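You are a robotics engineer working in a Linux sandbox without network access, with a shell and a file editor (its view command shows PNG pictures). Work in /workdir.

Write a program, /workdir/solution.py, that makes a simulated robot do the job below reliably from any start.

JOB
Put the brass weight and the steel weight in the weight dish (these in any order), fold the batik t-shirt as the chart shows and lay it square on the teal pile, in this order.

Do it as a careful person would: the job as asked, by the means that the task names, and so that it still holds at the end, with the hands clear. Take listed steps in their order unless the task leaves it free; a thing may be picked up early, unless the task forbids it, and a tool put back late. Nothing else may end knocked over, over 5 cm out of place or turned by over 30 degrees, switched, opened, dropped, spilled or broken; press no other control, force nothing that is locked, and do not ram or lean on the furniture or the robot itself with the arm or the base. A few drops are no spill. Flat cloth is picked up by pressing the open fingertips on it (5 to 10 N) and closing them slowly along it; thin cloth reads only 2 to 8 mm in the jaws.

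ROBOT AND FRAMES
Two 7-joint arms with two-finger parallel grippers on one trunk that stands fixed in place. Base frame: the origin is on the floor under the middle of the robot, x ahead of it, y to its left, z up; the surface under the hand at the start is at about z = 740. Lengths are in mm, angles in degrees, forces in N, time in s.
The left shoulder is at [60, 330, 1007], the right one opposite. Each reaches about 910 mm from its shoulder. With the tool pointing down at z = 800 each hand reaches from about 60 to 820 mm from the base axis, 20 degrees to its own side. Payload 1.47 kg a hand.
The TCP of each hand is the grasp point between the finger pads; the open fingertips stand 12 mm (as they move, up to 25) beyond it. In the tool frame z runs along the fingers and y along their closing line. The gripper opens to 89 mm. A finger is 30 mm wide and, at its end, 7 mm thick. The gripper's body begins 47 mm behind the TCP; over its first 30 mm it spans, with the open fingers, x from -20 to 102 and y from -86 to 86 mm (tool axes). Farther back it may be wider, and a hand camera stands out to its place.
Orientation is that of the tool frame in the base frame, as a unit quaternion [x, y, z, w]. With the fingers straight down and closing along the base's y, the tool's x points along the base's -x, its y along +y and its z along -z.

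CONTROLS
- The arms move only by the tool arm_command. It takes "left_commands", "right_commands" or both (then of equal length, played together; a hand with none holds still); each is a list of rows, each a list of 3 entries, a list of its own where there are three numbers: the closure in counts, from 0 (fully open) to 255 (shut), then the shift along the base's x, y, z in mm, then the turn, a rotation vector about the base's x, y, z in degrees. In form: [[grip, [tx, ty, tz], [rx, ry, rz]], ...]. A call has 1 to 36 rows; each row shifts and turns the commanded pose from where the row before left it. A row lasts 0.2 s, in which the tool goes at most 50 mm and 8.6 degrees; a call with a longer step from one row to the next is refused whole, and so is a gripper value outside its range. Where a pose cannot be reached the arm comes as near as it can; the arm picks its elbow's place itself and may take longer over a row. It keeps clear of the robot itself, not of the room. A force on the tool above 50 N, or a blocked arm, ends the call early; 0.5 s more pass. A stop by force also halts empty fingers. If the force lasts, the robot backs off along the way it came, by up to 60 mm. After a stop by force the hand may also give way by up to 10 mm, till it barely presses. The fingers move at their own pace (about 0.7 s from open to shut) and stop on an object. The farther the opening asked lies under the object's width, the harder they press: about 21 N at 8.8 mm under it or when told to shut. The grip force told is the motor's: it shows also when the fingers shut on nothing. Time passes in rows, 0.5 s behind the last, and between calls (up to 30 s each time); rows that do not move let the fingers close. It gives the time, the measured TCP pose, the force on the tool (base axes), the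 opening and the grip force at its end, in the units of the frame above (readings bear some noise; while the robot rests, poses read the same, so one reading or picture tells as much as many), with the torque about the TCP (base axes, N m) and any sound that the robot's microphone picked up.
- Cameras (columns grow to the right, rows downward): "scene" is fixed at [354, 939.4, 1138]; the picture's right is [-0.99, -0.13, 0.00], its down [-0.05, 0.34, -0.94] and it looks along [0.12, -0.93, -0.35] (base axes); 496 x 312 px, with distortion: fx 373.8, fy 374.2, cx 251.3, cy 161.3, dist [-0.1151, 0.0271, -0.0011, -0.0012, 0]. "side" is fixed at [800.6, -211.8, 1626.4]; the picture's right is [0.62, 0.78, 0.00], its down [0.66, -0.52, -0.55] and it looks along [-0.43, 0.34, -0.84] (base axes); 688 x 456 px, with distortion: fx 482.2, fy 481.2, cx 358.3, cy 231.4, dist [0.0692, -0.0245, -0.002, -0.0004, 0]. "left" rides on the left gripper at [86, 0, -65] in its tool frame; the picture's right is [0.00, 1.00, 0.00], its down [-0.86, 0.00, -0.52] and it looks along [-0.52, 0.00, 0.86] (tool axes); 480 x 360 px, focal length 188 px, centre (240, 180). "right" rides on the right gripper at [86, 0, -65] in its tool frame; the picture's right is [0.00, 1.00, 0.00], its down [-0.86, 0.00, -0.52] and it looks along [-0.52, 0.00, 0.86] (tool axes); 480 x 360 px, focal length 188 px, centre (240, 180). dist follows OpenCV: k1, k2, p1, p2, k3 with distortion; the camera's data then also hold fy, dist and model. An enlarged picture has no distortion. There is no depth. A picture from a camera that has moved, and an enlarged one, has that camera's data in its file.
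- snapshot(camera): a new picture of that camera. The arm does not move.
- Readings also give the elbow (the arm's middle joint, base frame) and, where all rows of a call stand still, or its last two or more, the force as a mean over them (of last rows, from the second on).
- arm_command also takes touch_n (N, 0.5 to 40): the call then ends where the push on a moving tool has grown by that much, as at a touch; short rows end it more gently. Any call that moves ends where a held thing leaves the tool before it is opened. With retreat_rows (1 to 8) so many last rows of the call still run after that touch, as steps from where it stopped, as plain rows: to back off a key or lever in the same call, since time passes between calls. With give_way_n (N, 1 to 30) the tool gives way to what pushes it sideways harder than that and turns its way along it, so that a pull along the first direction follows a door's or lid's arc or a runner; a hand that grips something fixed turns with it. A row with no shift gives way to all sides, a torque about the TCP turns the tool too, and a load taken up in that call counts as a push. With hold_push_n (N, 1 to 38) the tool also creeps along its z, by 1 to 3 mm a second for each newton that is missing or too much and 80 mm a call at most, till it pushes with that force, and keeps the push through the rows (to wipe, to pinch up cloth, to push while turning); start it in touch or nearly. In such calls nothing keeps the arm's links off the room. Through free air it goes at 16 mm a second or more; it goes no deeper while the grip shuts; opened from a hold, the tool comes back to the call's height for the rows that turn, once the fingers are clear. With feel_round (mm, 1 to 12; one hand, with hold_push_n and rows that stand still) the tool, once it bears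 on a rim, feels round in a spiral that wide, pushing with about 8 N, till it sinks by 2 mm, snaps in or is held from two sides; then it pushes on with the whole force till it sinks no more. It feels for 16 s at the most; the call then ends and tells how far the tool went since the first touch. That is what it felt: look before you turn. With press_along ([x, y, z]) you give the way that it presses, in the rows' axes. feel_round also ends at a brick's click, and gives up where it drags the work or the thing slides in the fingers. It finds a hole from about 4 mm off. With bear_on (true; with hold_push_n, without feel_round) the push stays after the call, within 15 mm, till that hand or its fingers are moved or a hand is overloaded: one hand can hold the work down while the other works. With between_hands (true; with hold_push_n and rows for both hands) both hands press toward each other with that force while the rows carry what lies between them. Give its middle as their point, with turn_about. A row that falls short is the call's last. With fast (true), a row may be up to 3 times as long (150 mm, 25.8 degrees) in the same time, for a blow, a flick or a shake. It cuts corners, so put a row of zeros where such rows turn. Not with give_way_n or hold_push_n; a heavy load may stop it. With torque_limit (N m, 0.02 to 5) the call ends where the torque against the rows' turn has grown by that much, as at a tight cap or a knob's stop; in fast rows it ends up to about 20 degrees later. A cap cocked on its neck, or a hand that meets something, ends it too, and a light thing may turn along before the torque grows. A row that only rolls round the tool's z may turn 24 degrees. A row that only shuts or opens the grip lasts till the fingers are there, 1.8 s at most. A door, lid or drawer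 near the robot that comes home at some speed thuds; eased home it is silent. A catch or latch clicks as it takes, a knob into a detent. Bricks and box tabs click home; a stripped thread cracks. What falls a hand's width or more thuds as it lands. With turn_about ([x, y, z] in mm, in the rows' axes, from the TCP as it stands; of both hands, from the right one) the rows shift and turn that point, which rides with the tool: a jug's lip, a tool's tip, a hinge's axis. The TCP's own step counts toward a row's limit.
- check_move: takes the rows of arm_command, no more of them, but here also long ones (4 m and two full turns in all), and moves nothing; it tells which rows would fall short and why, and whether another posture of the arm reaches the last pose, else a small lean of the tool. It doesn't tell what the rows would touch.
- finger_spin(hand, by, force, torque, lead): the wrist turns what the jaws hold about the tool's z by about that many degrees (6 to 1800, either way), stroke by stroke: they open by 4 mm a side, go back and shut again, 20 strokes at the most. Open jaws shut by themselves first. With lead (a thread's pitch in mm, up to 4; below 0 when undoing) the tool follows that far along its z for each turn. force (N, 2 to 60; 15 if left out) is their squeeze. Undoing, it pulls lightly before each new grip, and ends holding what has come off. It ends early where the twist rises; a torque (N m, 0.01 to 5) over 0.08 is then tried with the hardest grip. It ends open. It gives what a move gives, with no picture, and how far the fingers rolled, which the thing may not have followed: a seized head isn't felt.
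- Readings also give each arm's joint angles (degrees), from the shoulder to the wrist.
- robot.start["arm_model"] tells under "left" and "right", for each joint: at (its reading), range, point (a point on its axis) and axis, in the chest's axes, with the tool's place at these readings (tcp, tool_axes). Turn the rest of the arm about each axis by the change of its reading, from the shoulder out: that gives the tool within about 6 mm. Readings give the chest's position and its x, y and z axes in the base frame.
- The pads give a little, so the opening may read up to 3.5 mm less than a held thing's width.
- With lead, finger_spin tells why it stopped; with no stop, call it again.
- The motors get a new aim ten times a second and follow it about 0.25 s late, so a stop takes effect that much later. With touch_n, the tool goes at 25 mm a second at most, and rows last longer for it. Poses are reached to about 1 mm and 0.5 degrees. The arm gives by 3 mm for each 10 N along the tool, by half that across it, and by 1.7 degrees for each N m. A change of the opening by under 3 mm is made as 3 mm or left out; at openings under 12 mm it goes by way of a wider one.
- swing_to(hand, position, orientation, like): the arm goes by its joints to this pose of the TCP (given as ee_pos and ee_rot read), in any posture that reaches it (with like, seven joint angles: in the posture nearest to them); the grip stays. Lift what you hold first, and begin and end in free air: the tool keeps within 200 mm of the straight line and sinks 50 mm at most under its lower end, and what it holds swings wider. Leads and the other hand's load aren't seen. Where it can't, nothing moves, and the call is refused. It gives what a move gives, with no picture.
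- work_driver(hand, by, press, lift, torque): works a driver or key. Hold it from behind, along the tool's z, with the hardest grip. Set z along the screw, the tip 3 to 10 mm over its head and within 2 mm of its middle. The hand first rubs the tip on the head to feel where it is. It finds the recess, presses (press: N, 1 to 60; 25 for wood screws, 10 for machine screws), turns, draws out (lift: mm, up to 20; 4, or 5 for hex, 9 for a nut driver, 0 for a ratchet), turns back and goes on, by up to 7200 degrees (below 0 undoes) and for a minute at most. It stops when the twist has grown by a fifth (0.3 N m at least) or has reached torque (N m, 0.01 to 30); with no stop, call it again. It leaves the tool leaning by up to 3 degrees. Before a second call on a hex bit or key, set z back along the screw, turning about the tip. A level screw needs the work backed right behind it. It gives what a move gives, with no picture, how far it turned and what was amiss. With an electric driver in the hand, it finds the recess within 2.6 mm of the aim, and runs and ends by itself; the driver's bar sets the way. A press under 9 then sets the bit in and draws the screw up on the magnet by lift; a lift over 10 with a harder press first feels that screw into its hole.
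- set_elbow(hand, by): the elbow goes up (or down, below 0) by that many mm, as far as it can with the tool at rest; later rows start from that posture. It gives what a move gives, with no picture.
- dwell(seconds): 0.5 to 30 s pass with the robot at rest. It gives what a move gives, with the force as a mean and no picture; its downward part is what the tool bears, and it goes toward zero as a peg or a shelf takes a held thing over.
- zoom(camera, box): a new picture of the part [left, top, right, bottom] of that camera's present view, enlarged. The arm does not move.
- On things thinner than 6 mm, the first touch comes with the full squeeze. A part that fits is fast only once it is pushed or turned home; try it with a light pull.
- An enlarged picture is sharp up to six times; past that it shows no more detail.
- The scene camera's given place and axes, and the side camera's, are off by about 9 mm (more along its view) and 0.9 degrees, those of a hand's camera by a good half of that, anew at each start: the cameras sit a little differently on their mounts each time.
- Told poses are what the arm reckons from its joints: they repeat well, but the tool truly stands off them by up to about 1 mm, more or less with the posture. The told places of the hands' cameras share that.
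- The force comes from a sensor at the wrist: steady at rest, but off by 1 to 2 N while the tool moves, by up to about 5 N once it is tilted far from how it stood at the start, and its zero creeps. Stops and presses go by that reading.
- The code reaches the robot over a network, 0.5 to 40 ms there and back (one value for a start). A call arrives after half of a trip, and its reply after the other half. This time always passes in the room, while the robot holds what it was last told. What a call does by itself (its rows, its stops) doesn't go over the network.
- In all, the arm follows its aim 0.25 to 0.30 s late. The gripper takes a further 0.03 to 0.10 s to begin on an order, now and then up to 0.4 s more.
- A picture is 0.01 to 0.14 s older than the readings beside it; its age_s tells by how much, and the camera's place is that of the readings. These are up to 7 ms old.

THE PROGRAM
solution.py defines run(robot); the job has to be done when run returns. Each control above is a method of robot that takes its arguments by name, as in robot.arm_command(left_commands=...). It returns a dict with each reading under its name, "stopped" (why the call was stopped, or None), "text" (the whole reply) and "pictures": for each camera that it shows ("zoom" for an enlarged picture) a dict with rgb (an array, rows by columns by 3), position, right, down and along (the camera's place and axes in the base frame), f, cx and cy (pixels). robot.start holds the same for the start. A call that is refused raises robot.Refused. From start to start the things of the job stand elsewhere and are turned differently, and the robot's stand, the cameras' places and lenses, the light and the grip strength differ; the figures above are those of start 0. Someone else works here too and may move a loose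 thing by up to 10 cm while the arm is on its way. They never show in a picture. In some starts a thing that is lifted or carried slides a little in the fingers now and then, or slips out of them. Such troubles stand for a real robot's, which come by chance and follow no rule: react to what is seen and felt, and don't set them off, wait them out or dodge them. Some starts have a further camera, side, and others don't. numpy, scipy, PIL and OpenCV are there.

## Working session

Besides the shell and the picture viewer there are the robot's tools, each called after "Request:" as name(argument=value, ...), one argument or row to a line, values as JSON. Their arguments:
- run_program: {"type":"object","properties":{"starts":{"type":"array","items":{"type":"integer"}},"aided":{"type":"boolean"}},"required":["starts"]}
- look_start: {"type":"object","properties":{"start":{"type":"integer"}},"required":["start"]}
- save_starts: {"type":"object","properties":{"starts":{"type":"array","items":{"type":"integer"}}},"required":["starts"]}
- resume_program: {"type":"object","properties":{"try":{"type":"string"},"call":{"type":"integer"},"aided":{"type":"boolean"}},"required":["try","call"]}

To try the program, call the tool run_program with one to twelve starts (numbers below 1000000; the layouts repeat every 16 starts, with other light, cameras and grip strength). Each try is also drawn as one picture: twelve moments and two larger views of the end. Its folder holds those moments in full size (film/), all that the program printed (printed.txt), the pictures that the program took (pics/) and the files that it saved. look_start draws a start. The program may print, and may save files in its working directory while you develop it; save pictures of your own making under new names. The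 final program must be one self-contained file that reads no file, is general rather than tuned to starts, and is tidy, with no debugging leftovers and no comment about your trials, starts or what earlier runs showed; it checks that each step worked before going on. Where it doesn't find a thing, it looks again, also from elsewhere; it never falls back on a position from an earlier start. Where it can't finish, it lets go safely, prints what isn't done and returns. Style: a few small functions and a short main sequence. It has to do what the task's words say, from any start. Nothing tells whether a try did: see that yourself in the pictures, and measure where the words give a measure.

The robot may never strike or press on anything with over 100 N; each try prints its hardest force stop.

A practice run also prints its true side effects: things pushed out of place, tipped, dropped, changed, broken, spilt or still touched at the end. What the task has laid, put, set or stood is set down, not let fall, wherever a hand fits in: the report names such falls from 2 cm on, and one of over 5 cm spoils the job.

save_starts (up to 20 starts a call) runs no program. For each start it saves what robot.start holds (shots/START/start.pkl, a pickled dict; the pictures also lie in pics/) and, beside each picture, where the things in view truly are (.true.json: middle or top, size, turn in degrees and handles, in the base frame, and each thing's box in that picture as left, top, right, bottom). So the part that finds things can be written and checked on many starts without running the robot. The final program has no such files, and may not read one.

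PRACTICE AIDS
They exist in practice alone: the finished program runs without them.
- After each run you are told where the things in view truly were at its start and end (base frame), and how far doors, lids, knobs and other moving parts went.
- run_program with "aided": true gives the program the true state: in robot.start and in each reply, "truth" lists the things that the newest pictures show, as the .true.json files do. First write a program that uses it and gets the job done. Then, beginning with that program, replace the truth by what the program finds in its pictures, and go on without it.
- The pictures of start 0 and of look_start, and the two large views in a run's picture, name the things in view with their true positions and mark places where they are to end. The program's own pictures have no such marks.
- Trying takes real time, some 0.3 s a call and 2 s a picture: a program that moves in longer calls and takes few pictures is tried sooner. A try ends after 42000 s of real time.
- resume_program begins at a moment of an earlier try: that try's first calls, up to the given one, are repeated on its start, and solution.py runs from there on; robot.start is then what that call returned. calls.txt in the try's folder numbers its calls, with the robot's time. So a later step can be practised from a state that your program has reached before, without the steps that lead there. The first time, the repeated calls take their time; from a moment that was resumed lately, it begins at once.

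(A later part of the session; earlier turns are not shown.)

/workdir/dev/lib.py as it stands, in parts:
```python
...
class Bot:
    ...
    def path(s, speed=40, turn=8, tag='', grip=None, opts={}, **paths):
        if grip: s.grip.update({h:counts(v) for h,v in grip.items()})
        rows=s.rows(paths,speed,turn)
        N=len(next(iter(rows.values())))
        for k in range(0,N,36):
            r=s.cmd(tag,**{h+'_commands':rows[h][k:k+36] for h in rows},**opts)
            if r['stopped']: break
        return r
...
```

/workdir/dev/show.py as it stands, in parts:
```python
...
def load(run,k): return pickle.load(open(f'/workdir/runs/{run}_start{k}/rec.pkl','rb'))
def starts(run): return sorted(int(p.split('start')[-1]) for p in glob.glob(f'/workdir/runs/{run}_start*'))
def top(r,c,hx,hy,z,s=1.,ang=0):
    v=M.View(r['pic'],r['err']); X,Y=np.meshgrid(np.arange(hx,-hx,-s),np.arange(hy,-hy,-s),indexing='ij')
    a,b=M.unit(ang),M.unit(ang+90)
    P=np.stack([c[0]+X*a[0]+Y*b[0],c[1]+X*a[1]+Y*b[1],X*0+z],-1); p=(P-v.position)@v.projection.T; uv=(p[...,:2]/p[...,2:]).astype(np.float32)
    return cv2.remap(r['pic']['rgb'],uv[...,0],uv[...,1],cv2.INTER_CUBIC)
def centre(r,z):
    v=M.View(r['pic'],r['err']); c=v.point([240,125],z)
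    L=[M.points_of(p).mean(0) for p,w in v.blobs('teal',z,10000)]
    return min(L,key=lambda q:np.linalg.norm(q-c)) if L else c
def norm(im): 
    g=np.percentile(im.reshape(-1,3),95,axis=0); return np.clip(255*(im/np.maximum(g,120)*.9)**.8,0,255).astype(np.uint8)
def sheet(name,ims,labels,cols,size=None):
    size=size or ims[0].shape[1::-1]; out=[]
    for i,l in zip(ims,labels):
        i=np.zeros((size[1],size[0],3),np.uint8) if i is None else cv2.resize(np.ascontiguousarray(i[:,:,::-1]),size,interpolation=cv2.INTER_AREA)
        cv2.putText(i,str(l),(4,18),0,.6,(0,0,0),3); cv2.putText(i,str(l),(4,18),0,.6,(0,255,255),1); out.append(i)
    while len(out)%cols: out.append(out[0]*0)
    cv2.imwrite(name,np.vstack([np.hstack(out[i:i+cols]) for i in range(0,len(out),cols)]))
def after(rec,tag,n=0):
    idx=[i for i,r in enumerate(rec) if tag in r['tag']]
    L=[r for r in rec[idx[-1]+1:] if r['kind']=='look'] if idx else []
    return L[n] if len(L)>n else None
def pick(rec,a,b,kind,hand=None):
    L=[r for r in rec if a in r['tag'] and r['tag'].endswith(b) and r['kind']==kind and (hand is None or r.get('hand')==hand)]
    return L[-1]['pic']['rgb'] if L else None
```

Request:
run_program(
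  starts=[49,50,51,52,53,54,55,57,58,60,61,63],
  aided=true,
)

```text
start 49: the program ran to its end; ended at 271 s after 167 calls; force stops 0; side effects: none; picture: runs/013_start49/film.png
truly, at the start (base frame, mm): brass weight middle [386.0, -13.0, 760.0], turned -96.0 degrees; weight dish top [390.0, 200.0, 745.0], turned -90.0 degrees; steel weight middle [491.0, -357.0, 758.0], turned -71.0 degrees; batik t-shirt middle [556.0, -130.0, 742.0], its own corners (two of the hem, then the upper outer ends) [[324.0, 37.0, 742.0], [325.0, -296.0, 742.0], [671.0, -382.0, 743.0], [671.0, 123.0, 743.0]], the middle of its top edge [759.0, -130.0, 742.0], 100% lying open; weight dish middle [390.0, 200.0, 751.0], turned -90.0 degrees
truly, at the end (base frame, mm): brass weight middle [391.0, 228.0, 763.0], turned -96.0 degrees; weight dish top [390.0, 200.0, 745.0], turned -90.0 degrees; steel weight middle [391.0, 174.0, 763.0], turned -67.0 degrees; batik t-shirt middle [521.0, -590.0, 794.0], its own corners (two of the hem, then the upper outer ends) [[578.0, -495.0, 787.0], [611.0, -622.0, 788.0], [543.0, -538.0, 794.0], [598.0, -615.0, 796.0]], the middle of its top edge [637.0, -573.0, 784.0], 30% lying open; folded batik t-shirt middle [519.0, -589.0, 771.0], turned -77.0 degrees; folded batik t-shirt middle [530.0, -580.0, 750.0], turned -77.0 degrees; weight dish middle [390.0, 200.0, 751.0], turned -90.0 degrees
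CRASH

start 50: the program ran to its end; ended at 265 s after 170 calls; force stops 0; side effects: none; picture: runs/013_start50/film.png
truly, at the start (base frame, mm): brass weight middle [275.0, -15.0, 760.0], turned -94.0 degrees; weight dish top [290.0, 200.0, 745.0], turned -90.0 degrees; steel weight middle [392.0, -367.0, 758.0], turned -105.0 degrees; batik t-shirt middle [456.0, -130.0, 742.0], its own corners (two of the hem, then the upper outer ends) [[224.0, 36.0, 742.0], [225.0, -296.0, 742.0], [571.0, -382.0, 743.0], [571.0, 122.0, 743.0]], the middle of its top edge [659.0, -130.0, 742.0], 100% lying open; weight dish middle [290.0, 200.0, 751.0], turned -90.0 degrees; folded batik t-shirt middle [446.0, -546.0, 771.0], turned -108.0 degrees; folded batik t-shirt middle [455.0, -544.0, 750.0], turned -111.0 degrees; folding chart middle [807.0, -55.0, 873.0], turned -84.0 degrees
truly, at the end (base frame, mm): brass weight middle [289.0, 228.0, 763.0], turned -96.0 degrees; weight dish top [290.0, 200.0, 745.0], turned -90.0 degrees; steel weight middle [289.0, 172.0, 763.0], turned -105.0 degrees; batik t-shirt middle [454.0, -545.0, 791.0], its own corners (two of the hem, then the upper outer ends) [[555.0, -465.0, 757.0], [474.0, -681.0, 762.0], [499.0, -537.0, 789.0], [528.0, -580.0, 783.0]], the middle of its top edge [556.0, -591.0, 765.0], 33% lying open; folded batik t-shirt middle [444.0, -541.0, 771.0], turned -109.0 degrees; folded batik t-shirt middle [454.0, -539.0, 750.0], turned -101.0 degrees; weight dish middle [290.0, 200.0, 751.0], turned -90.0 degrees

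start 51: the program ran to its end; ended at 273 s after 176 calls; force stops 0; side effects: none; picture: runs/013_start51/film.png
truly, at the start (base frame, mm): brass weight middle [279.0, 132.0, 760.0], turned -89.0 degrees; weight dish top [290.0, 350.0, 745.0], turned -90.0 degrees; steel weight middle [313.0, -195.0, 758.0], turned -89.0 degrees; batik t-shirt middle [456.0, 20.0, 742.0], its own corners (two of the hem, then the upper outer ends) [[224.0, 187.0, 742.0], [225.0, -146.0, 742.0], [571.0, -232.0, 743.0], [571.0, 273.0, 743.0]], the middle of its top edge [659.0, 20.0, 742.0], 100% lying open; weight dish middle [290.0, 350.0, 751.0], turned -90.0 degrees; folding chart middle [784.0, 94.0, 873.0], turned -92.0 degrees; folded batik t-shirt middle [471.0, -434.0, 771.0], turned -115.0 degrees; folded batik t-shirt middle [480.0, -429.0, 750.0], turned -118.0 degrees
truly, at the end (base frame, mm): brass weight middle [291.0, 378.0, 763.0], turned -89.0 degrees; weight dish top [290.0, 350.0, 745.0], turned -90.0 degrees; steel weight middle [290.0, 322.0, 763.0], turned -88.0 degrees; batik t-shirt middle [467.0, -435.0, 795.0], its own corners (two of the hem, then the upper outer ends) [[573.0, -386.0, 783.0], [489.0, -537.0, 785.0], [522.0, -427.0, 788.0], [503.0, -500.0, 801.0]], the middle of its top edge [568.0, -490.0, 770.0], 31% lying open; weight dish middle [290.0, 350.0, 751.0], turned -90.0 degrees; folded batik t-shirt middle [463.0, -428.0, 771.0], turned -115.0 degrees; folded batik t-shirt middle [474.0, -427.0, 750.0], turned -113.0 degrees

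start 52: the program ran to its end; ended at 260 s after 170 calls; force stops 0; side effects: none; picture: runs/013_start52/film.png
truly, at the start (base frame, mm): brass weight middle [280.0, -10.0, 760.0], turned -90.0 degrees; weight dish top [290.0, 200.0, 745.0], turned -90.0 degrees; steel weight middle [385.0, -377.0, 758.0], turned -92.0 degrees; batik t-shirt middle [456.0, -130.0, 742.0], its own corners (two of the hem, then the upper outer ends) [[224.0, 37.0, 742.0], [225.0, -296.0, 744.0], [571.0, -382.0, 743.0], [571.0, 123.0, 743.0]], the middle of its top edge [659.0, -130.0, 742.0], 100% lying open; folded batik t-shirt middle [358.0, -590.0, 771.0], turned -113.0 degrees; weight dish middle [290.0, 200.0, 751.0], turned -90.0 degrees; folded batik t-shirt middle [367.0, -586.0, 750.0], turned -116.0 degrees; folding chart middle [843.0, -224.0, 873.0], turned -94.0 degrees
truly, at the end (base frame, mm): brass weight middle [293.0, 229.0, 763.0], turned -90.0 degrees; weight dish top [290.0, 200.0, 745.0], turned -90.0 degrees; steel weight middle [292.0, 171.0, 763.0], turned -92.0 degrees; batik t-shirt middle [370.0, -586.0, 795.0], its own corners (two of the hem, then the upper outer ends) [[462.0, -543.0, 783.0], [411.0, -664.0, 790.0], [434.0, -568.0, 788.0], [413.0, -630.0, 805.0]], the middle of its top edge [482.0, -612.0, 766.0], 29% lying open; folded batik t-shirt middle [365.0, -579.0, 771.0], turned -107.0 degrees; folded batik t-shirt middle [385.0, -571.0, 750.0], turned -102.0 degrees; weight dish middle [290.0, 200.0, 751.0], turned -90.0 degrees

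start 53: the program ran to its end; ended at 261 s after 170 calls; force stops 0; side effects: none; picture: runs/013_start53/film.png
truly, at the start (base frame, mm): brass weight middle [399.0, 202.0, 758.0], turned -124.0 degrees; weight dish top [290.0, 300.0, 745.0], turned -90.0 degrees; steel weight middle [333.0, -250.0, 758.0], turned -97.0 degrees; batik t-shirt middle [456.0, -30.0, 742.0], its own corners (two of the hem, then the upper outer ends) [[225.0, 137.0, 742.0], [225.0, -196.0, 742.0], [571.0, -282.0, 743.0], [571.0, 223.0, 743.0]], the middle of its top edge [659.0, -30.0, 742.0], 100% lying open; weight dish middle [290.0, 300.0, 751.0], turned -90.0 degrees; folded batik t-shirt middle [414.0, -432.0, 771.0], turned -68.0 degrees; folded batik t-shirt middle [422.0, -424.0, 750.0], turned -70.0 degrees; folding chart middle [825.0, -131.0, 873.0], turned -102.0 degrees
truly, at the end (base frame, mm): brass weight middle [289.0, 330.0, 763.0], turned -124.0 degrees; weight dish top [290.0, 300.0, 745.0], turned -90.0 degrees; steel weight middle [292.0, 274.0, 763.0], turned -98.0 degrees; batik t-shirt middle [411.0, -424.0, 794.0], its own corners (two of the hem, then the upper outer ends) [[435.0, -315.0, 742.0], [501.0, -488.0, 786.0], [447.0, -404.0, 788.0], [498.0, -388.0, 783.0]], the middle of its top edge [523.0, -405.0, 768.0], 31% lying open; folded batik t-shirt middle [405.0, -433.0, 771.0], turned -77.0 degrees; folded batik t-shirt middle [416.0, -419.0, 750.0], turned -81.0 degrees; weight dish middle [290.0, 300.0, 751.0], turned -90.0 degrees

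start 54: the program ran to its end; ended at 271 s after 167 calls; force stops 0; side effects: none; picture: runs/013_start54/film.png
truly, at the start (base frame, mm): brass weight middle [469.0, 188.0, 758.0], turned -91.0 degrees; weight dish top [440.0, 300.0, 745.0], turned -90.0 degrees; steel weight middle [449.0, -236.0, 758.0], turned -62.0 degrees; batik t-shirt middle [606.0, -30.0, 742.0], its own corners (two of the hem, then the upper outer ends) [[375.0, 137.0, 742.0], [375.0, -196.0, 742.0], [721.0, -282.0, 743.0], [721.0, 223.0, 743.0]], the middle of its top edge [809.0, -30.0, 742.0], 100% lying open; weight dish middle [440.0, 300.0, 751.0], turned -90.0 degrees; folded batik t-shirt middle [537.0, -445.0, 771.0], turned -73.0 degrees; folded batik t-shirt middle [546.0, -434.0, 750.0], turned -75.0 degrees; folding chart middle [972.0, -145.0, 873.0], turned -97.0 degrees
truly, at the end (base frame, mm): brass weight middle [440.0, 328.0, 763.0], turned -91.0 degrees; weight dish top [440.0, 300.0, 745.0], turned -90.0 degrees; steel weight middle [443.0, 273.0, 763.0], turned -63.0 degrees; batik t-shirt middle [554.0, -434.0, 793.0], its own corners (two of the hem, then the upper outer ends) [[601.0, -339.0, 784.0], [641.0, -485.0, 788.0], [588.0, -375.0, 788.0], [639.0, -432.0, 794.0]], the middle of its top edge [656.0, -401.0, 751.0], 31% lying open; folded batik t-shirt middle [537.0, -441.0, 771.0], turned -73.0 degrees; folded batik t-shirt middle [546.0, -433.0, 750.0], turned -70.0 degrees; weight dish middle [440.0, 300.0, 751.0], turned -90.0 degrees
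CRASH

start 55: the program ran to its end; ended at 277 s after 164 calls; force stops 0; side effects: tee pile was pushed out of place; batik tee is still touched; picture: runs/013_start55/film.png
truly, at the start (base frame, mm): brass weight middle [331.0, 90.0, 760.0], turned -105.0 degrees; weight dish top [340.0, 300.0, 745.0], turned -90.0 degrees; steel weight middle [354.0, -227.0, 758.0], turned -81.0 degrees; batik t-shirt middle [506.0, -30.0, 742.0], its own corners (two of the hem, then the upper outer ends) [[274.0, 137.0, 742.0], [275.0, -196.0, 742.0], [621.0, -282.0, 743.0], [621.0, 223.0, 743.0]], the middle of its top edge [709.0, -30.0, 742.0], 100% lying open; weight dish middle [340.0, 300.0, 751.0], turned -90.0 degrees; folded batik t-shirt middle [468.0, -449.0, 771.0], turned -65.0 degrees; folded batik t-shirt middle [475.0, -444.0, 750.0], turned -67.0 degrees
truly, at the end (base frame, mm): brass weight middle [341.0, 329.0, 763.0], turned -105.0 degrees; weight dish top [340.0, 300.0, 745.0], turned -90.0 degrees; steel weight middle [340.0, 271.0, 763.0], turned -81.0 degrees; batik t-shirt middle [397.0, -8.0, 761.0], its own corners (two of the hem, then the upper outer ends) [[368.0, -114.0, 745.0], [437.0, -110.0, 747.0], [338.0, -21.0, 753.0], [445.0, -38.0, 746.0]], the middle of its top edge [385.0, -114.0, 742.0], 25% lying open; weight dish middle [340.0, 300.0, 751.0], turned -90.0 degrees; folded batik t-shirt middle [456.0, -283.0, 771.0], turned -76.0 degrees; folded batik t-shirt middle [463.0, -278.0, 750.0], turned -75.0 degrees
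CRASH

start 57: the program ran to its end; ended at 294 s after 188 calls; force stops 0; side effects: none; picture: runs/013_start57/film.png
truly, at the start (base frame, mm): brass weight middle [441.0, 124.0, 758.0], turned -69.0 degrees; weight dish top [340.0, 250.0, 745.0], turned -90.0 degrees; steel weight middle [372.0, -291.0, 758.0], turned -81.0 degrees; batik t-shirt middle [506.0, -80.0, 742.0], its own corners (two of the hem, then the upper outer ends) [[275.0, 87.0, 742.0], [275.0, -246.0, 742.0], [621.0, -332.0, 743.0], [621.0, 173.0, 743.0]], the middle of its top edge [709.0, -80.0, 742.0], 100% lying open; weight dish middle [340.0, 250.0, 751.0], turned -90.0 degrees
truly, at the end (base frame, mm): brass weight middle [341.0, 277.0, 763.0], turned -69.0 degrees; weight dish top [340.0, 250.0, 745.0], turned -90.0 degrees; steel weight middle [339.0, 222.0, 763.0], turned -80.0 degrees; batik t-shirt middle [487.0, -553.0, 795.0], its own corners (two of the hem, then the upper outer ends) [[557.0, -481.0, 788.0], [575.0, -601.0, 785.0], [511.0, -492.0, 805.0], [545.0, -589.0, 800.0]], the middle of its top edge [605.0, -537.0, 766.0], 29% lying open; folded batik t-shirt middle [484.0, -555.0, 771.0], turned -83.0 degrees; folded batik t-shirt middle [496.0, -545.0, 750.0], turned -82.0 degrees; weight dish middle [340.0, 250.0, 751.0], turned -90.0 degrees

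start 58: the program ran to its end; ended at 265 s after 170 calls; force stops 0; side effects: none; picture: runs/013_start58/film.png
truly, at the start (base frame, mm): brass weight middle [488.0, 170.0, 758.0], turned -114.0 degrees; weight dish top [390.0, 300.0, 745.0], turned -90.0 degrees; steel weight middle [380.0, -150.0, 760.0], turned -90.0 degrees; batik t-shirt middle [556.0, -30.0, 742.0], its own corners (two of the hem, then the upper outer ends) [[325.0, 137.0, 742.0], [325.0, -196.0, 743.0], [671.0, -282.0, 743.0], [671.0, 223.0, 743.0]], the middle of its top edge [759.0, -30.0, 742.0], 100% lying open; weight dish middle [390.0, 300.0, 751.0], turned -90.0 degrees; folded batik t-shirt middle [473.0, -402.0, 771.0], turned -78.0 degrees; folded batik t-shirt middle [483.0, -389.0, 750.0], turned -80.0 degrees
truly, at the end (base frame, mm): brass weight middle [390.0, 329.0, 763.0], turned -114.0 degrees; weight dish top [390.0, 300.0, 745.0], turned -90.0 degrees; steel weight middle [390.0, 273.0, 763.0], turned -90.0 degrees; batik t-shirt middle [488.0, -401.0, 793.0], its own corners (two of the hem, then the upper outer ends) [[532.0, -293.0, 749.0], [561.0, -469.0, 786.0], [517.0, -360.0, 788.0], [586.0, -330.0, 765.0]], the middle of its top edge [599.0, -426.0, 770.0], 31% lying open; folded batik t-shirt middle [473.0, -402.0, 771.0], turned -80.0 degrees; folded batik t-shirt middle [483.0, -394.0, 750.0], turned -80.0 degrees; weight dish middle [390.0, 300.0, 751.0], turned -90.0 degrees

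start 60: the program ran to its end; ended at 284 s after 167 calls; force stops 0; side effects: none; picture: runs/013_start60/film.png
truly, at the start (base frame, mm): brass weight middle [387.0, 69.0, 758.0], turned -106.0 degrees; weight dish top [390.0, 200.0, 745.0], turned -90.0 degrees; steel weight middle [384.0, -251.0, 760.0], turned -85.0 degrees; batik t-shirt middle [556.0, -130.0, 742.0], its own corners (two of the hem, then the upper outer ends) [[325.0, 37.0, 742.0], [325.0, -296.0, 743.0], [671.0, -382.0, 743.0], [671.0, 123.0, 743.0]], the middle of its top edge [759.0, -130.0, 742.0], 100% lying open; weight dish middle [390.0, 200.0, 751.0], turned -90.0 degrees
truly, at the end (base frame, mm): brass weight middle [388.0, 228.0, 763.0], turned -106.0 degrees; weight dish top [390.0, 200.0, 745.0], turned -90.0 degrees; steel weight middle [391.0, 172.0, 763.0], turned -84.0 degrees; batik t-shirt middle [485.0, -544.0, 796.0], its own corners (two of the hem, then the upper outer ends) [[527.0, -454.0, 783.0], [564.0, -550.0, 784.0], [492.0, -479.0, 794.0], [543.0, -560.0, 817.0]], the middle of its top edge [578.0, -493.0, 783.0], 27% lying open; folded batik t-shirt middle [491.0, -517.0, 750.0], turned -62.0 degrees; folded batik t-shirt middle [492.0, -536.0, 771.0], turned -61.0 degrees; weight dish middle [390.0, 200.0, 751.0], turned -90.0 degrees
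CRASH

start 61: the program ran to its end; ended at 269 s after 171 calls; force stops 0; side effects: none; picture: runs/013_start61/film.png
truly, at the start (base frame, mm): brass weight middle [446.0, 135.0, 758.0], turned -84.0 degrees; weight dish top [390.0, 250.0, 745.0], turned -90.0 degrees; steel weight middle [381.0, -200.0, 760.0], turned -81.0 degrees; batik t-shirt middle [556.0, -80.0, 742.0], its own corners (two of the hem, then the upper outer ends) [[325.0, 87.0, 742.0], [325.0, -246.0, 743.0], [671.0, -332.0, 743.0], [671.0, 173.0, 743.0]], the middle of its top edge [759.0, -80.0, 742.0], 100% lying open; weight dish middle [390.0, 250.0, 751.0], turned -90.0 degrees
truly, at the end (base frame, mm): brass weight middle [390.0, 278.0, 763.0], turned -84.0 degrees; weight dish top [390.0, 250.0, 745.0], turned -90.0 degrees; steel weight middle [390.0, 222.0, 763.0], turned -82.0 degrees; batik t-shirt middle [571.0, -522.0, 794.0], its own corners (two of the hem, then the upper outer ends) [[597.0, -416.0, 783.0], [665.0, -550.0, 789.0], [601.0, -461.0, 794.0], [645.0, -509.0, 792.0]], the middle of its top edge [667.0, -460.0, 762.0], 31% lying open; folded batik t-shirt middle [565.0, -533.0, 771.0], turned -63.0 degrees; folded batik t-shirt middle [573.0, -532.0, 750.0], turned -63.0 degrees; weight dish middle [390.0, 250.0, 751.0], turned -90.0 degrees

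start 63: the program ran to its end; ended at 273 s after 170 calls; force stops 0; side effects: none; picture: runs/013_start63/film.png
truly, at the start (base frame, mm): brass weight middle [483.0, 265.0, 758.0], turned -111.0 degrees; weight dish top [390.0, 350.0, 745.0], turned -90.0 degrees; steel weight middle [428.0, -196.0, 758.0], turned -64.0 degrees; batik t-shirt middle [556.0, 20.0, 742.0], its own corners (two of the hem, then the upper outer ends) [[325.0, 187.0, 742.0], [325.0, -146.0, 742.0], [671.0, -232.0, 743.0], [671.0, 273.0, 743.0]], the middle of its top edge [759.0, 20.0, 742.0], 100% lying open; weight dish middle [390.0, 350.0, 751.0], turned -90.0 degrees; folded batik t-shirt middle [550.0, -401.0, 771.0], turned -68.0 degrees; folded batik t-shirt middle [558.0, -393.0, 750.0], turned -70.0 degrees
truly, at the end (base frame, mm): brass weight middle [390.0, 379.0, 763.0], turned -111.0 degrees; weight dish top [390.0, 350.0, 745.0], turned -90.0 degrees; steel weight middle [390.0, 322.0, 763.0], turned -65.0 degrees; batik t-shirt middle [567.0, -391.0, 790.0], its own corners (two of the hem, then the upper outer ends) [[599.0, -285.0, 759.0], [641.0, -445.0, 791.0], [608.0, -352.0, 788.0], [633.0, -299.0, 752.0]], the middle of its top edge [676.0, -392.0, 750.0], 32% lying open; weight dish middle [390.0, 350.0, 751.0], turned -90.0 degrees; folded batik t-shirt middle [547.0, -404.0, 771.0], turned -71.0 degrees; folded batik t-shirt middle [556.0, -399.0, 750.0], turned -71.0 degrees
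```

```bash
cd /workdir; cat > /tmp/s.py <<'E'
import sys; sys.path.insert(0,'/workdir/dev')
from show import *
run=sys.argv[1]; S=starts(run); R={k:load(run,k) for k in S}
ims=[];ims2=[]
for k in S:
    L=[r for r in R[k] if r['kind']=='look']
    i=[j for j,r in enumerate(R[k]) if 'lay_on_pile' in r['tag']]
    r=[r for r in R[k][:i[0]] if r['kind']=='look'][-1] if i else None
    ims.append(norm(top(r,centre(r,750),150,150,750,.8,-90)) if r else None)
    r=after(R[k],'lay_on_pile')
    ims2.append(norm(top(r,centre(r,790),150,150,790,.8)) if r else None)
sheet('/tmp/a.png',ims,S,4,(375,375)); sheet('/tmp/b.png',ims2,S,4,(375,375))
E
python /tmp/s.py 013; for k in 49 54 55 60; do echo == $k; tail -4 runs/013_start$k/log.txt | cut -c1-200; done; grep -c SHORT runs/013*/log.txt
```

```text
== 49
         ~~~^^^^^^^^^^^^
  File "/workdir/dev/main013.py", line 258, in command
    raise Failed(self.state['stopped'])
main013.Failed: stopped in row 3 (right hand): the held thing left the tool; the commanded pose is now the measured one
== 54
         ~~~^^^^^^^^^^^^
  File "/workdir/dev/main013.py", line 258, in command
    raise Failed(self.state['stopped'])
main013.Failed: stopped in row 3 (right hand): the held thing left the tool; the commanded pose is now the measured one
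== 55
         ~~~^^^^^^^^^^^^
  File "/workdir/dev/main013.py", line 258, in command
    raise Failed(self.state['stopped'])
main013.Failed: stopped in row 3 (left hand): the held thing left the tool; the commanded pose is now the measured one
== 60
         ~~~^^^^^^^^^^^^
  File "/workdir/dev/main013.py", line 258, in command
    raise Failed(self.state['stopped'])
main013.Failed: stopped in row 4 (right hand): the held thing left the tool; the commanded pose is now the measured one
runs/013_start49/log.txt:0
runs/013_start50/log.txt:0
runs/013_start51/log.txt:0
runs/013_start52/log.txt:0
runs/013_start53/log.txt:0
runs/013_start54/log.txt:0
runs/013_start55/log.txt:0
runs/013_start57/log.txt:0
runs/013_start58/log.txt:0
runs/013_start60/log.txt:1
runs/013_start61/log.txt:2
runs/013_start63/log.txt:0
```

View /tmp/a.png

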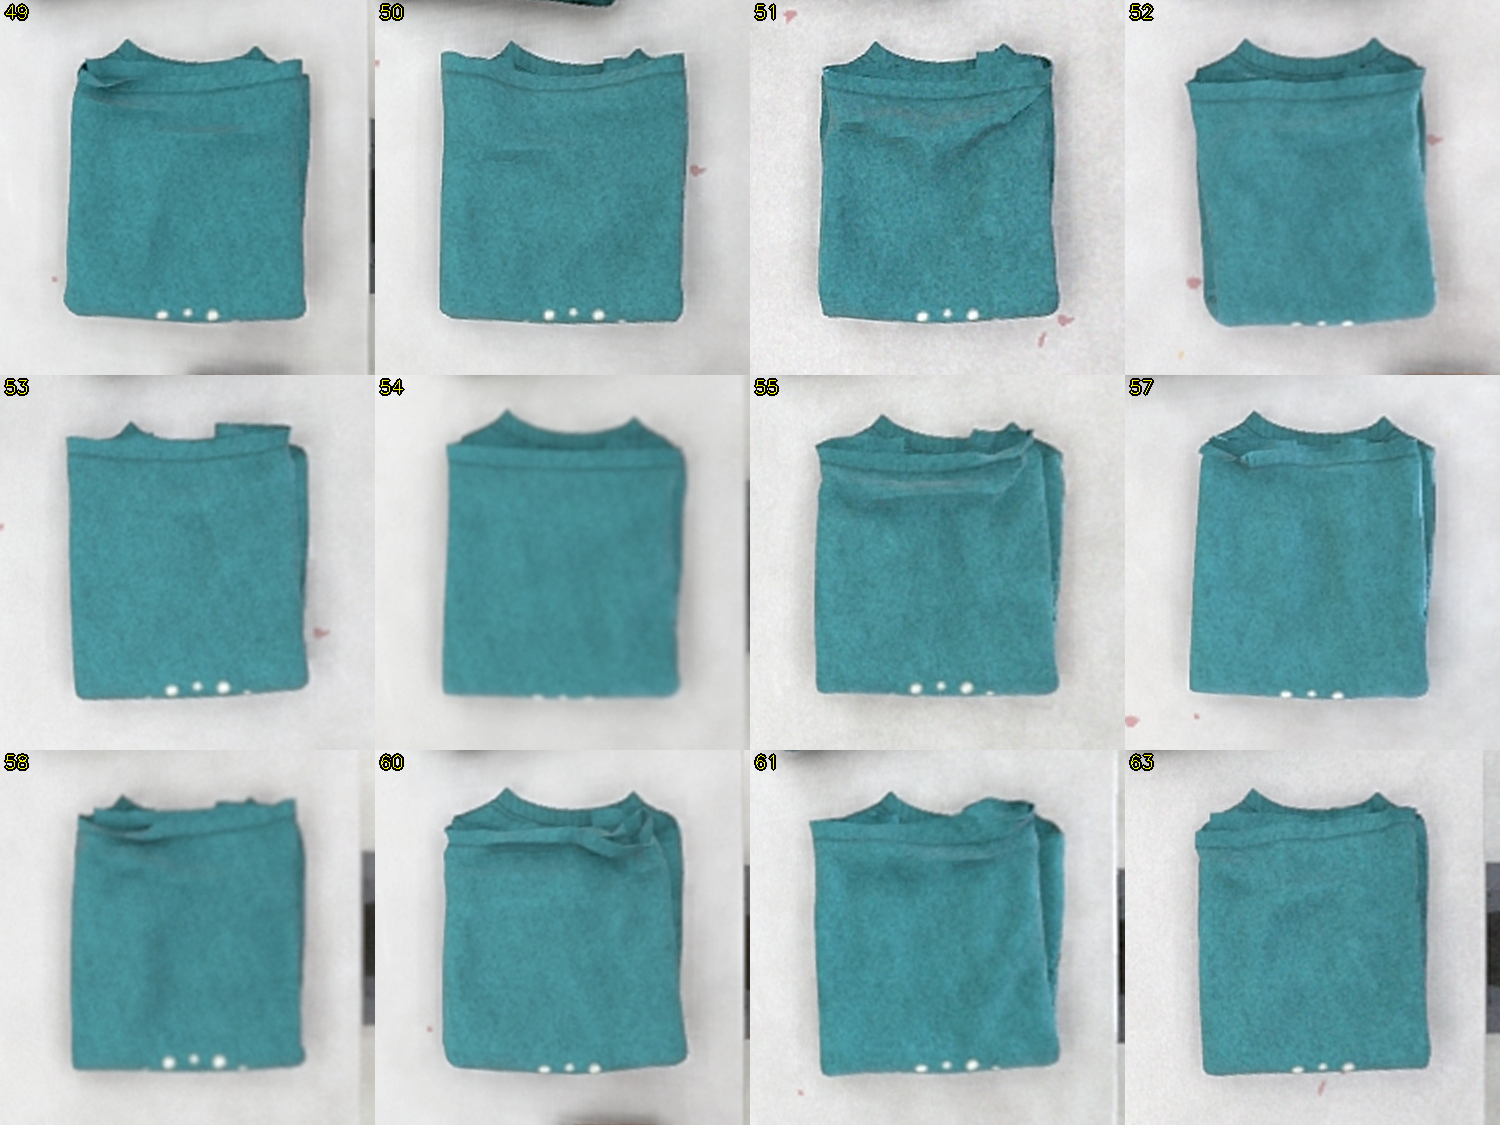

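View /tmp/b.png

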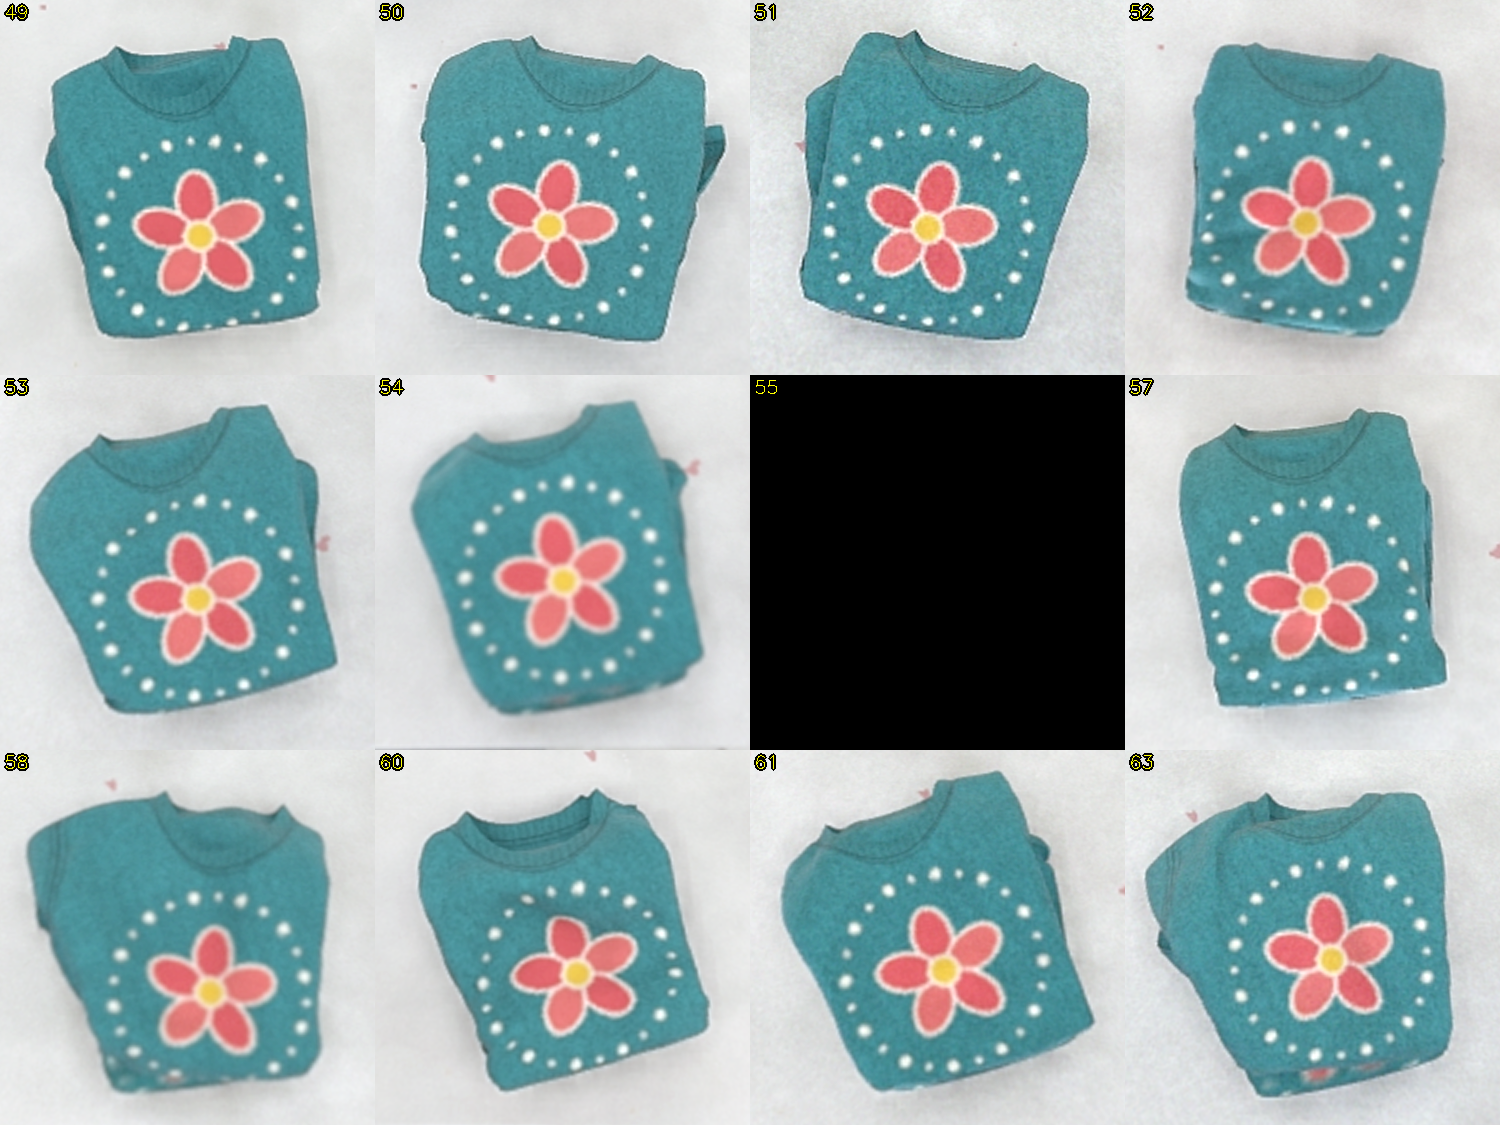

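```bash
cd /workdir; cat > /tmp/s2.py <<'E'
import sys; sys.path.insert(0,'/workdir/dev')
from show import *
run=sys.argv[1]; S=[int(a) for a in sys.argv[2:]]
ims=[];lab=[]
for k in S:
    R=load(run,k)
    for t in ('hang','over','half','release'):
        i=pick(R,'lay_on_pile',t,'scene'); ims.append(None if i is None else norm(i)); lab.append(f'{k} {t}')
sheet('/tmp/a.png',ims,lab,4,(460,322))
E
python /tmp/s2.py 013 52 58 63 49; for k in 49 50 51 52 53 54 55 57 58 60 61 63; do echo $k $(grep -E "fold_hem/pinch\]" runs/013_start$k/log.txt | tail -1 | grep -oE "Fz[^ ]+ o=[0-9.]+") '|' $(grep -E "lay_on_pile/pinch\]" runs/013_start$k/log.txt | tail -1 | grep -oE "7[0-9][0-9]\.[0-9]* +[0-9.]+ .{0,14}\] Fz[^ ]+ o=[0-9.]+" | sed -E 's/ +[0-9.]+ +[-0-9. ]+\]//') $(grep ^packet runs/013_start$k/log.txt); done; grep "left the tool" runs/013*/log.txt | grep -v Failed | cut -c1-270;  grep SHORT runs/013*/log.txt | cut -c1-400
```

```text
49 Fz6.2 o=4.8 Fz7.2 o=5.2 | 750.9 Fz5.8 o=6.8 749.1 Fz7.3 o=8.5 packet -91.5 [431.1 -20.8] [208.5 188. ] 220.6326755402938 [ 428.1 -136.7]
50 Fz7.2 o=7.5 Fz7.0 o=4.7 | 751.3 Fz6.4 o=3.6 749. Fz7.8 o=7.5 packet -90.75 [408.8 -45. ] [210.8 194.4] 221.33595453966387 [ 407.3 -160.5]
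51 Fz6.8 o=5.2 Fz6.9 o=4.1 | 750.1 Fz7.1 o=6.1 748.7 Fz7.0 o=7.2 packet -90.75 [401.5 -20.6] [209.4 185.9] 220.26158222251047 [ 400. -135.3]
52 Fz7.1 o=3.2 Fz6.4 o=3.6 | 749.9 Fz7.1 o=7.1 748.4 Fz7.1 o=8.0 packet -86.25 [397.6 -20.6] [214.2 181.4] 228.84109478363956 [ 405.5 -141.1]
53 Fz5.8 o=4.3 Fz6.7 o=7.3 | 752.4 Fz6.1 o=3.6 747.7 Fz6.6 o=7.6 packet -89.25 [404.6 -18.5] [208.5 187.7] 216.90888673586562 [ 406.1 -130.6]
54 Fz6.8 o=4.1 Fz6.9 o=3.2 | 750.4 Fz7.1 o=6.1 748.3 Fz6.8 o=7.2 packet -91.0 [480.8 -15.2] [212.8 186.2] 225.81542695895843 [ 478.8 -134.2]
55 Fz6.8 o=4.7 Fz7.9 o=5.8 | 751.8 Fz6.0 o=3.6 749.7 Fz7.0 o=5.8 packet -91.0 [394.2 -14. ] [207.8 193.2] 220.3277671086214 [ 392.2 -130.2]
57 Fz7.7 o=4.8 Fz7.4 o=3.6 | 751.7 Fz6.9 o=6.8 749.7 Fz7.8 o=8.0 packet -92.75 [394.7 -22.2] [212.7 187.7] 224.1428410572442 [ 389. -139.6]
58 Fz7.2 o=4.3 Fz6.6 o=4.3 | 750. Fz7.0 o=3.7 749.5 Fz6.9 o=8.4 packet -90.5 [424.1 -12.1] [208.4 182.6] 214.79726123970784 [ 423.1 -122.7]
60 Fz8.0 o=4.4 Fz6.3 o=3.2 | 752. Fz6.0 o=8.4 749. Fz6.6 o=9.1 packet -90.0 [430.5 -21. ] [208.9 187.8] 223.66666666666669 [ 430.5 -139. ]
61 Fz6.8 o=4.7 Fz7.1 o=3.9 | 752.3 Fz7.1 o=6.2 748.4 Fz6.9 o=6.6 packet -88.5 [428.5 -24. ] [208.8 194. ] 221.7265420199215 [ 431.5 -141. ]
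63 Fz6.6 o=4.5 Fz6.3 o=4.0 | 749.1 Fz7.1 o=2.8 749.6 Fz7.0 o=7.2 packet -88.75 [421.9 -17. ] [211.6 181.1] 224.84432653487687 [ 424.5 -136. ]
runs/013_start49/log.txt:[push_pile] t=271 real=5227 stopped in row 3 (right hand): the held thing left the tool; the commanded pose is now the | l [340.1 480.1 960.3 179.9   0.    0. ] Fz-0.1 o=22.4 | r [ 489.4 -466.2  782.   283.9    4.6  -19.5] Fz-0.2 o=88.4
runs/013_start54/log.txt:[push_pile] t=271 real=5032 stopped in row 3 (right hand): the held thing left the tool; the commanded pose is now the | l [339.8 480.6 959.7 180.   -0.2   0.2] Fz-0.6 o=22.3 | r [ 491.4 -324.5  791.2  287.8    5.6  -19.1] Fz0.1 o=88.7
runs/013_start55/log.txt:[put_weights/carry_weight] t=114 real=452 stopped in row 8 (left hand): the held thing left the tool; the commanded pose is now the  | l [349.4 -70.9 788.  179.8  -0.   -0.5] Fz-0.1 o=0.0 | r [ 340.8 -479.   959.8  179.9   -0.    -0.1] Fz0.3 o=8
runs/013_start55/log.txt:retry stopped in row 8 (left hand): the held thing left the tool; the commanded pose is now the measured one
runs/013_start55/log.txt:[lay_on_pile] t=277 real=4448 stopped in row 3 (left hand): the held thing left the tool; the commanded pose is now the  | l [325.4  54.9 820.3 179.   19.6  -0.2] Fz-0.1 o=0.0 | r [461.8  50.7 814.6 178.9  -0.3  -0.2] Fz0.2 o=5.0
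runs/013_start57/log.txt:[put_weights/carry_weight] t=107 real=410 stopped in row 6 (right hand): the held thing left the tool; the commanded pose is now the | l [340.8 479.6 959.9 179.9  -0.1   0. ] Fz-0.2 o=88.7 | r [ 365.  -187.3  788.6  179.9    0.2   -0.5] Fz0.1 o=
runs/013_start57/log.txt:retry stopped in row 6 (right hand): the held thing left the tool; the commanded pose is now the measured one
runs/013_start60/log.txt:[push_pile] t=284 real=5466 stopped in row 4 (right hand): the held thing left the tool; the commanded pose is now the | l [339.9 479.9 960.  180.2   0.1   0. ] Fz0.0 o=21.7 | r [ 437.  -445.4  829.3  299.2    8.7  -17.8] Fz-0.1 o=88.7
runs/013_start60/log.txt:[fold_hem/release] t=218 real=3984  | l [ 363.1 -123.4  758.7    0.1    9.8    0. ] Fz0.5 o=22.0 | r [ 501.5 -130.4  755.3  180.     0.     0.2] Fz-0.4 o=22.0 SHORT left  row 3 (row 3: joint 1 at its end (1 is at the shoulder); short by 7.0 mm and 0.0 degrees)
runs/013_start61/log.txt:[push_pile/swing] t=209 real=3230  | l [339.9 479.9 960.  180.   -0.1   0. ] Fz-0.2 o=21.4 | r [ 605.8 -646.9  876.8  122.4   -8.2   16.3] Fz0.2 o=88.5 SHORT right row 10 (row 10: the arm is stretched; short by 11.0 mm and 4.0 degrees)
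runs/013_start61/log.txt:[push_pile] t=209 real=3230  | l [339.9 479.9 960.  180.   -0.1   0. ] Fz-0.2 o=21.4 | r [ 605.8 -646.9  876.8  122.4   -8.2   16.3] Fz0.2 o=88.5 SHORT right row 10 (row 10: the arm is stretched; short by 11.0 mm and 4.0 degrees)
```

View /tmp/a.png

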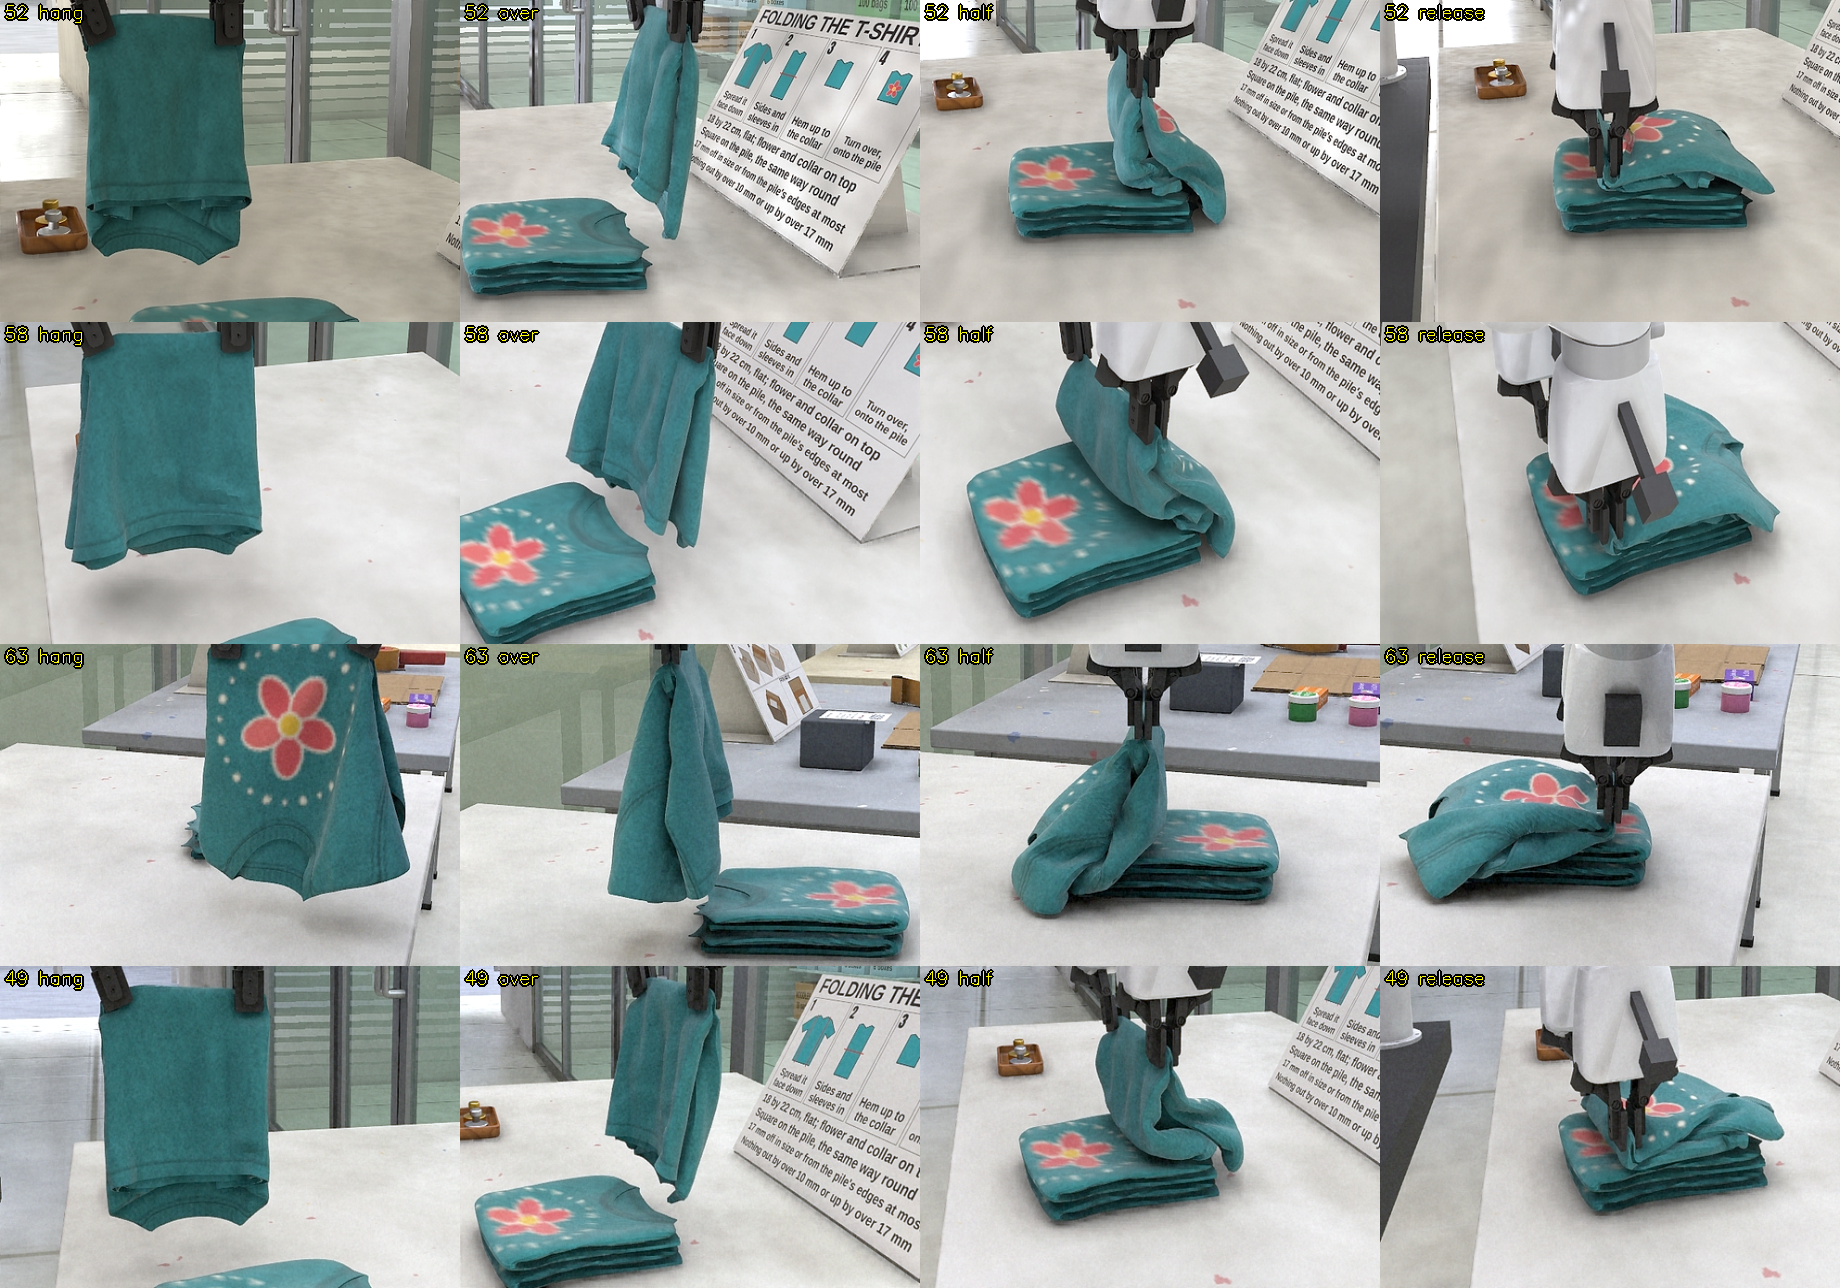

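```bash
cd /workdir
cat > /tmp/s3.py <<'E'
import sys; sys.path.insert(0,'/workdir/dev')
from show import *
run=sys.argv[1]; S=[int(a) for a in sys.argv[2:]]
ims=[];lab=[]
for k in S:
    R=load(run,k)
    for t,kind,h in (('pinch','hand','right'),('release','hand','right')):
        i=pick(R,'lay_on_pile',t,kind,h); ims.append(None if i is None else norm(i[130:340,90:390])); lab.append(f'{k} {t}')
    L=[r['pic']['rgb'] for r in R if r['tag'].endswith('done')]
    for j in (0,1): ims.append(norm(L[j]) if len(L)>j else None); lab.append(f'{k} done{j}')
sheet('/tmp/a.png',ims,lab,4,(460,322))
E
python /tmp/s3.py 013 52 57 51 60
```

```text
(no output)
```

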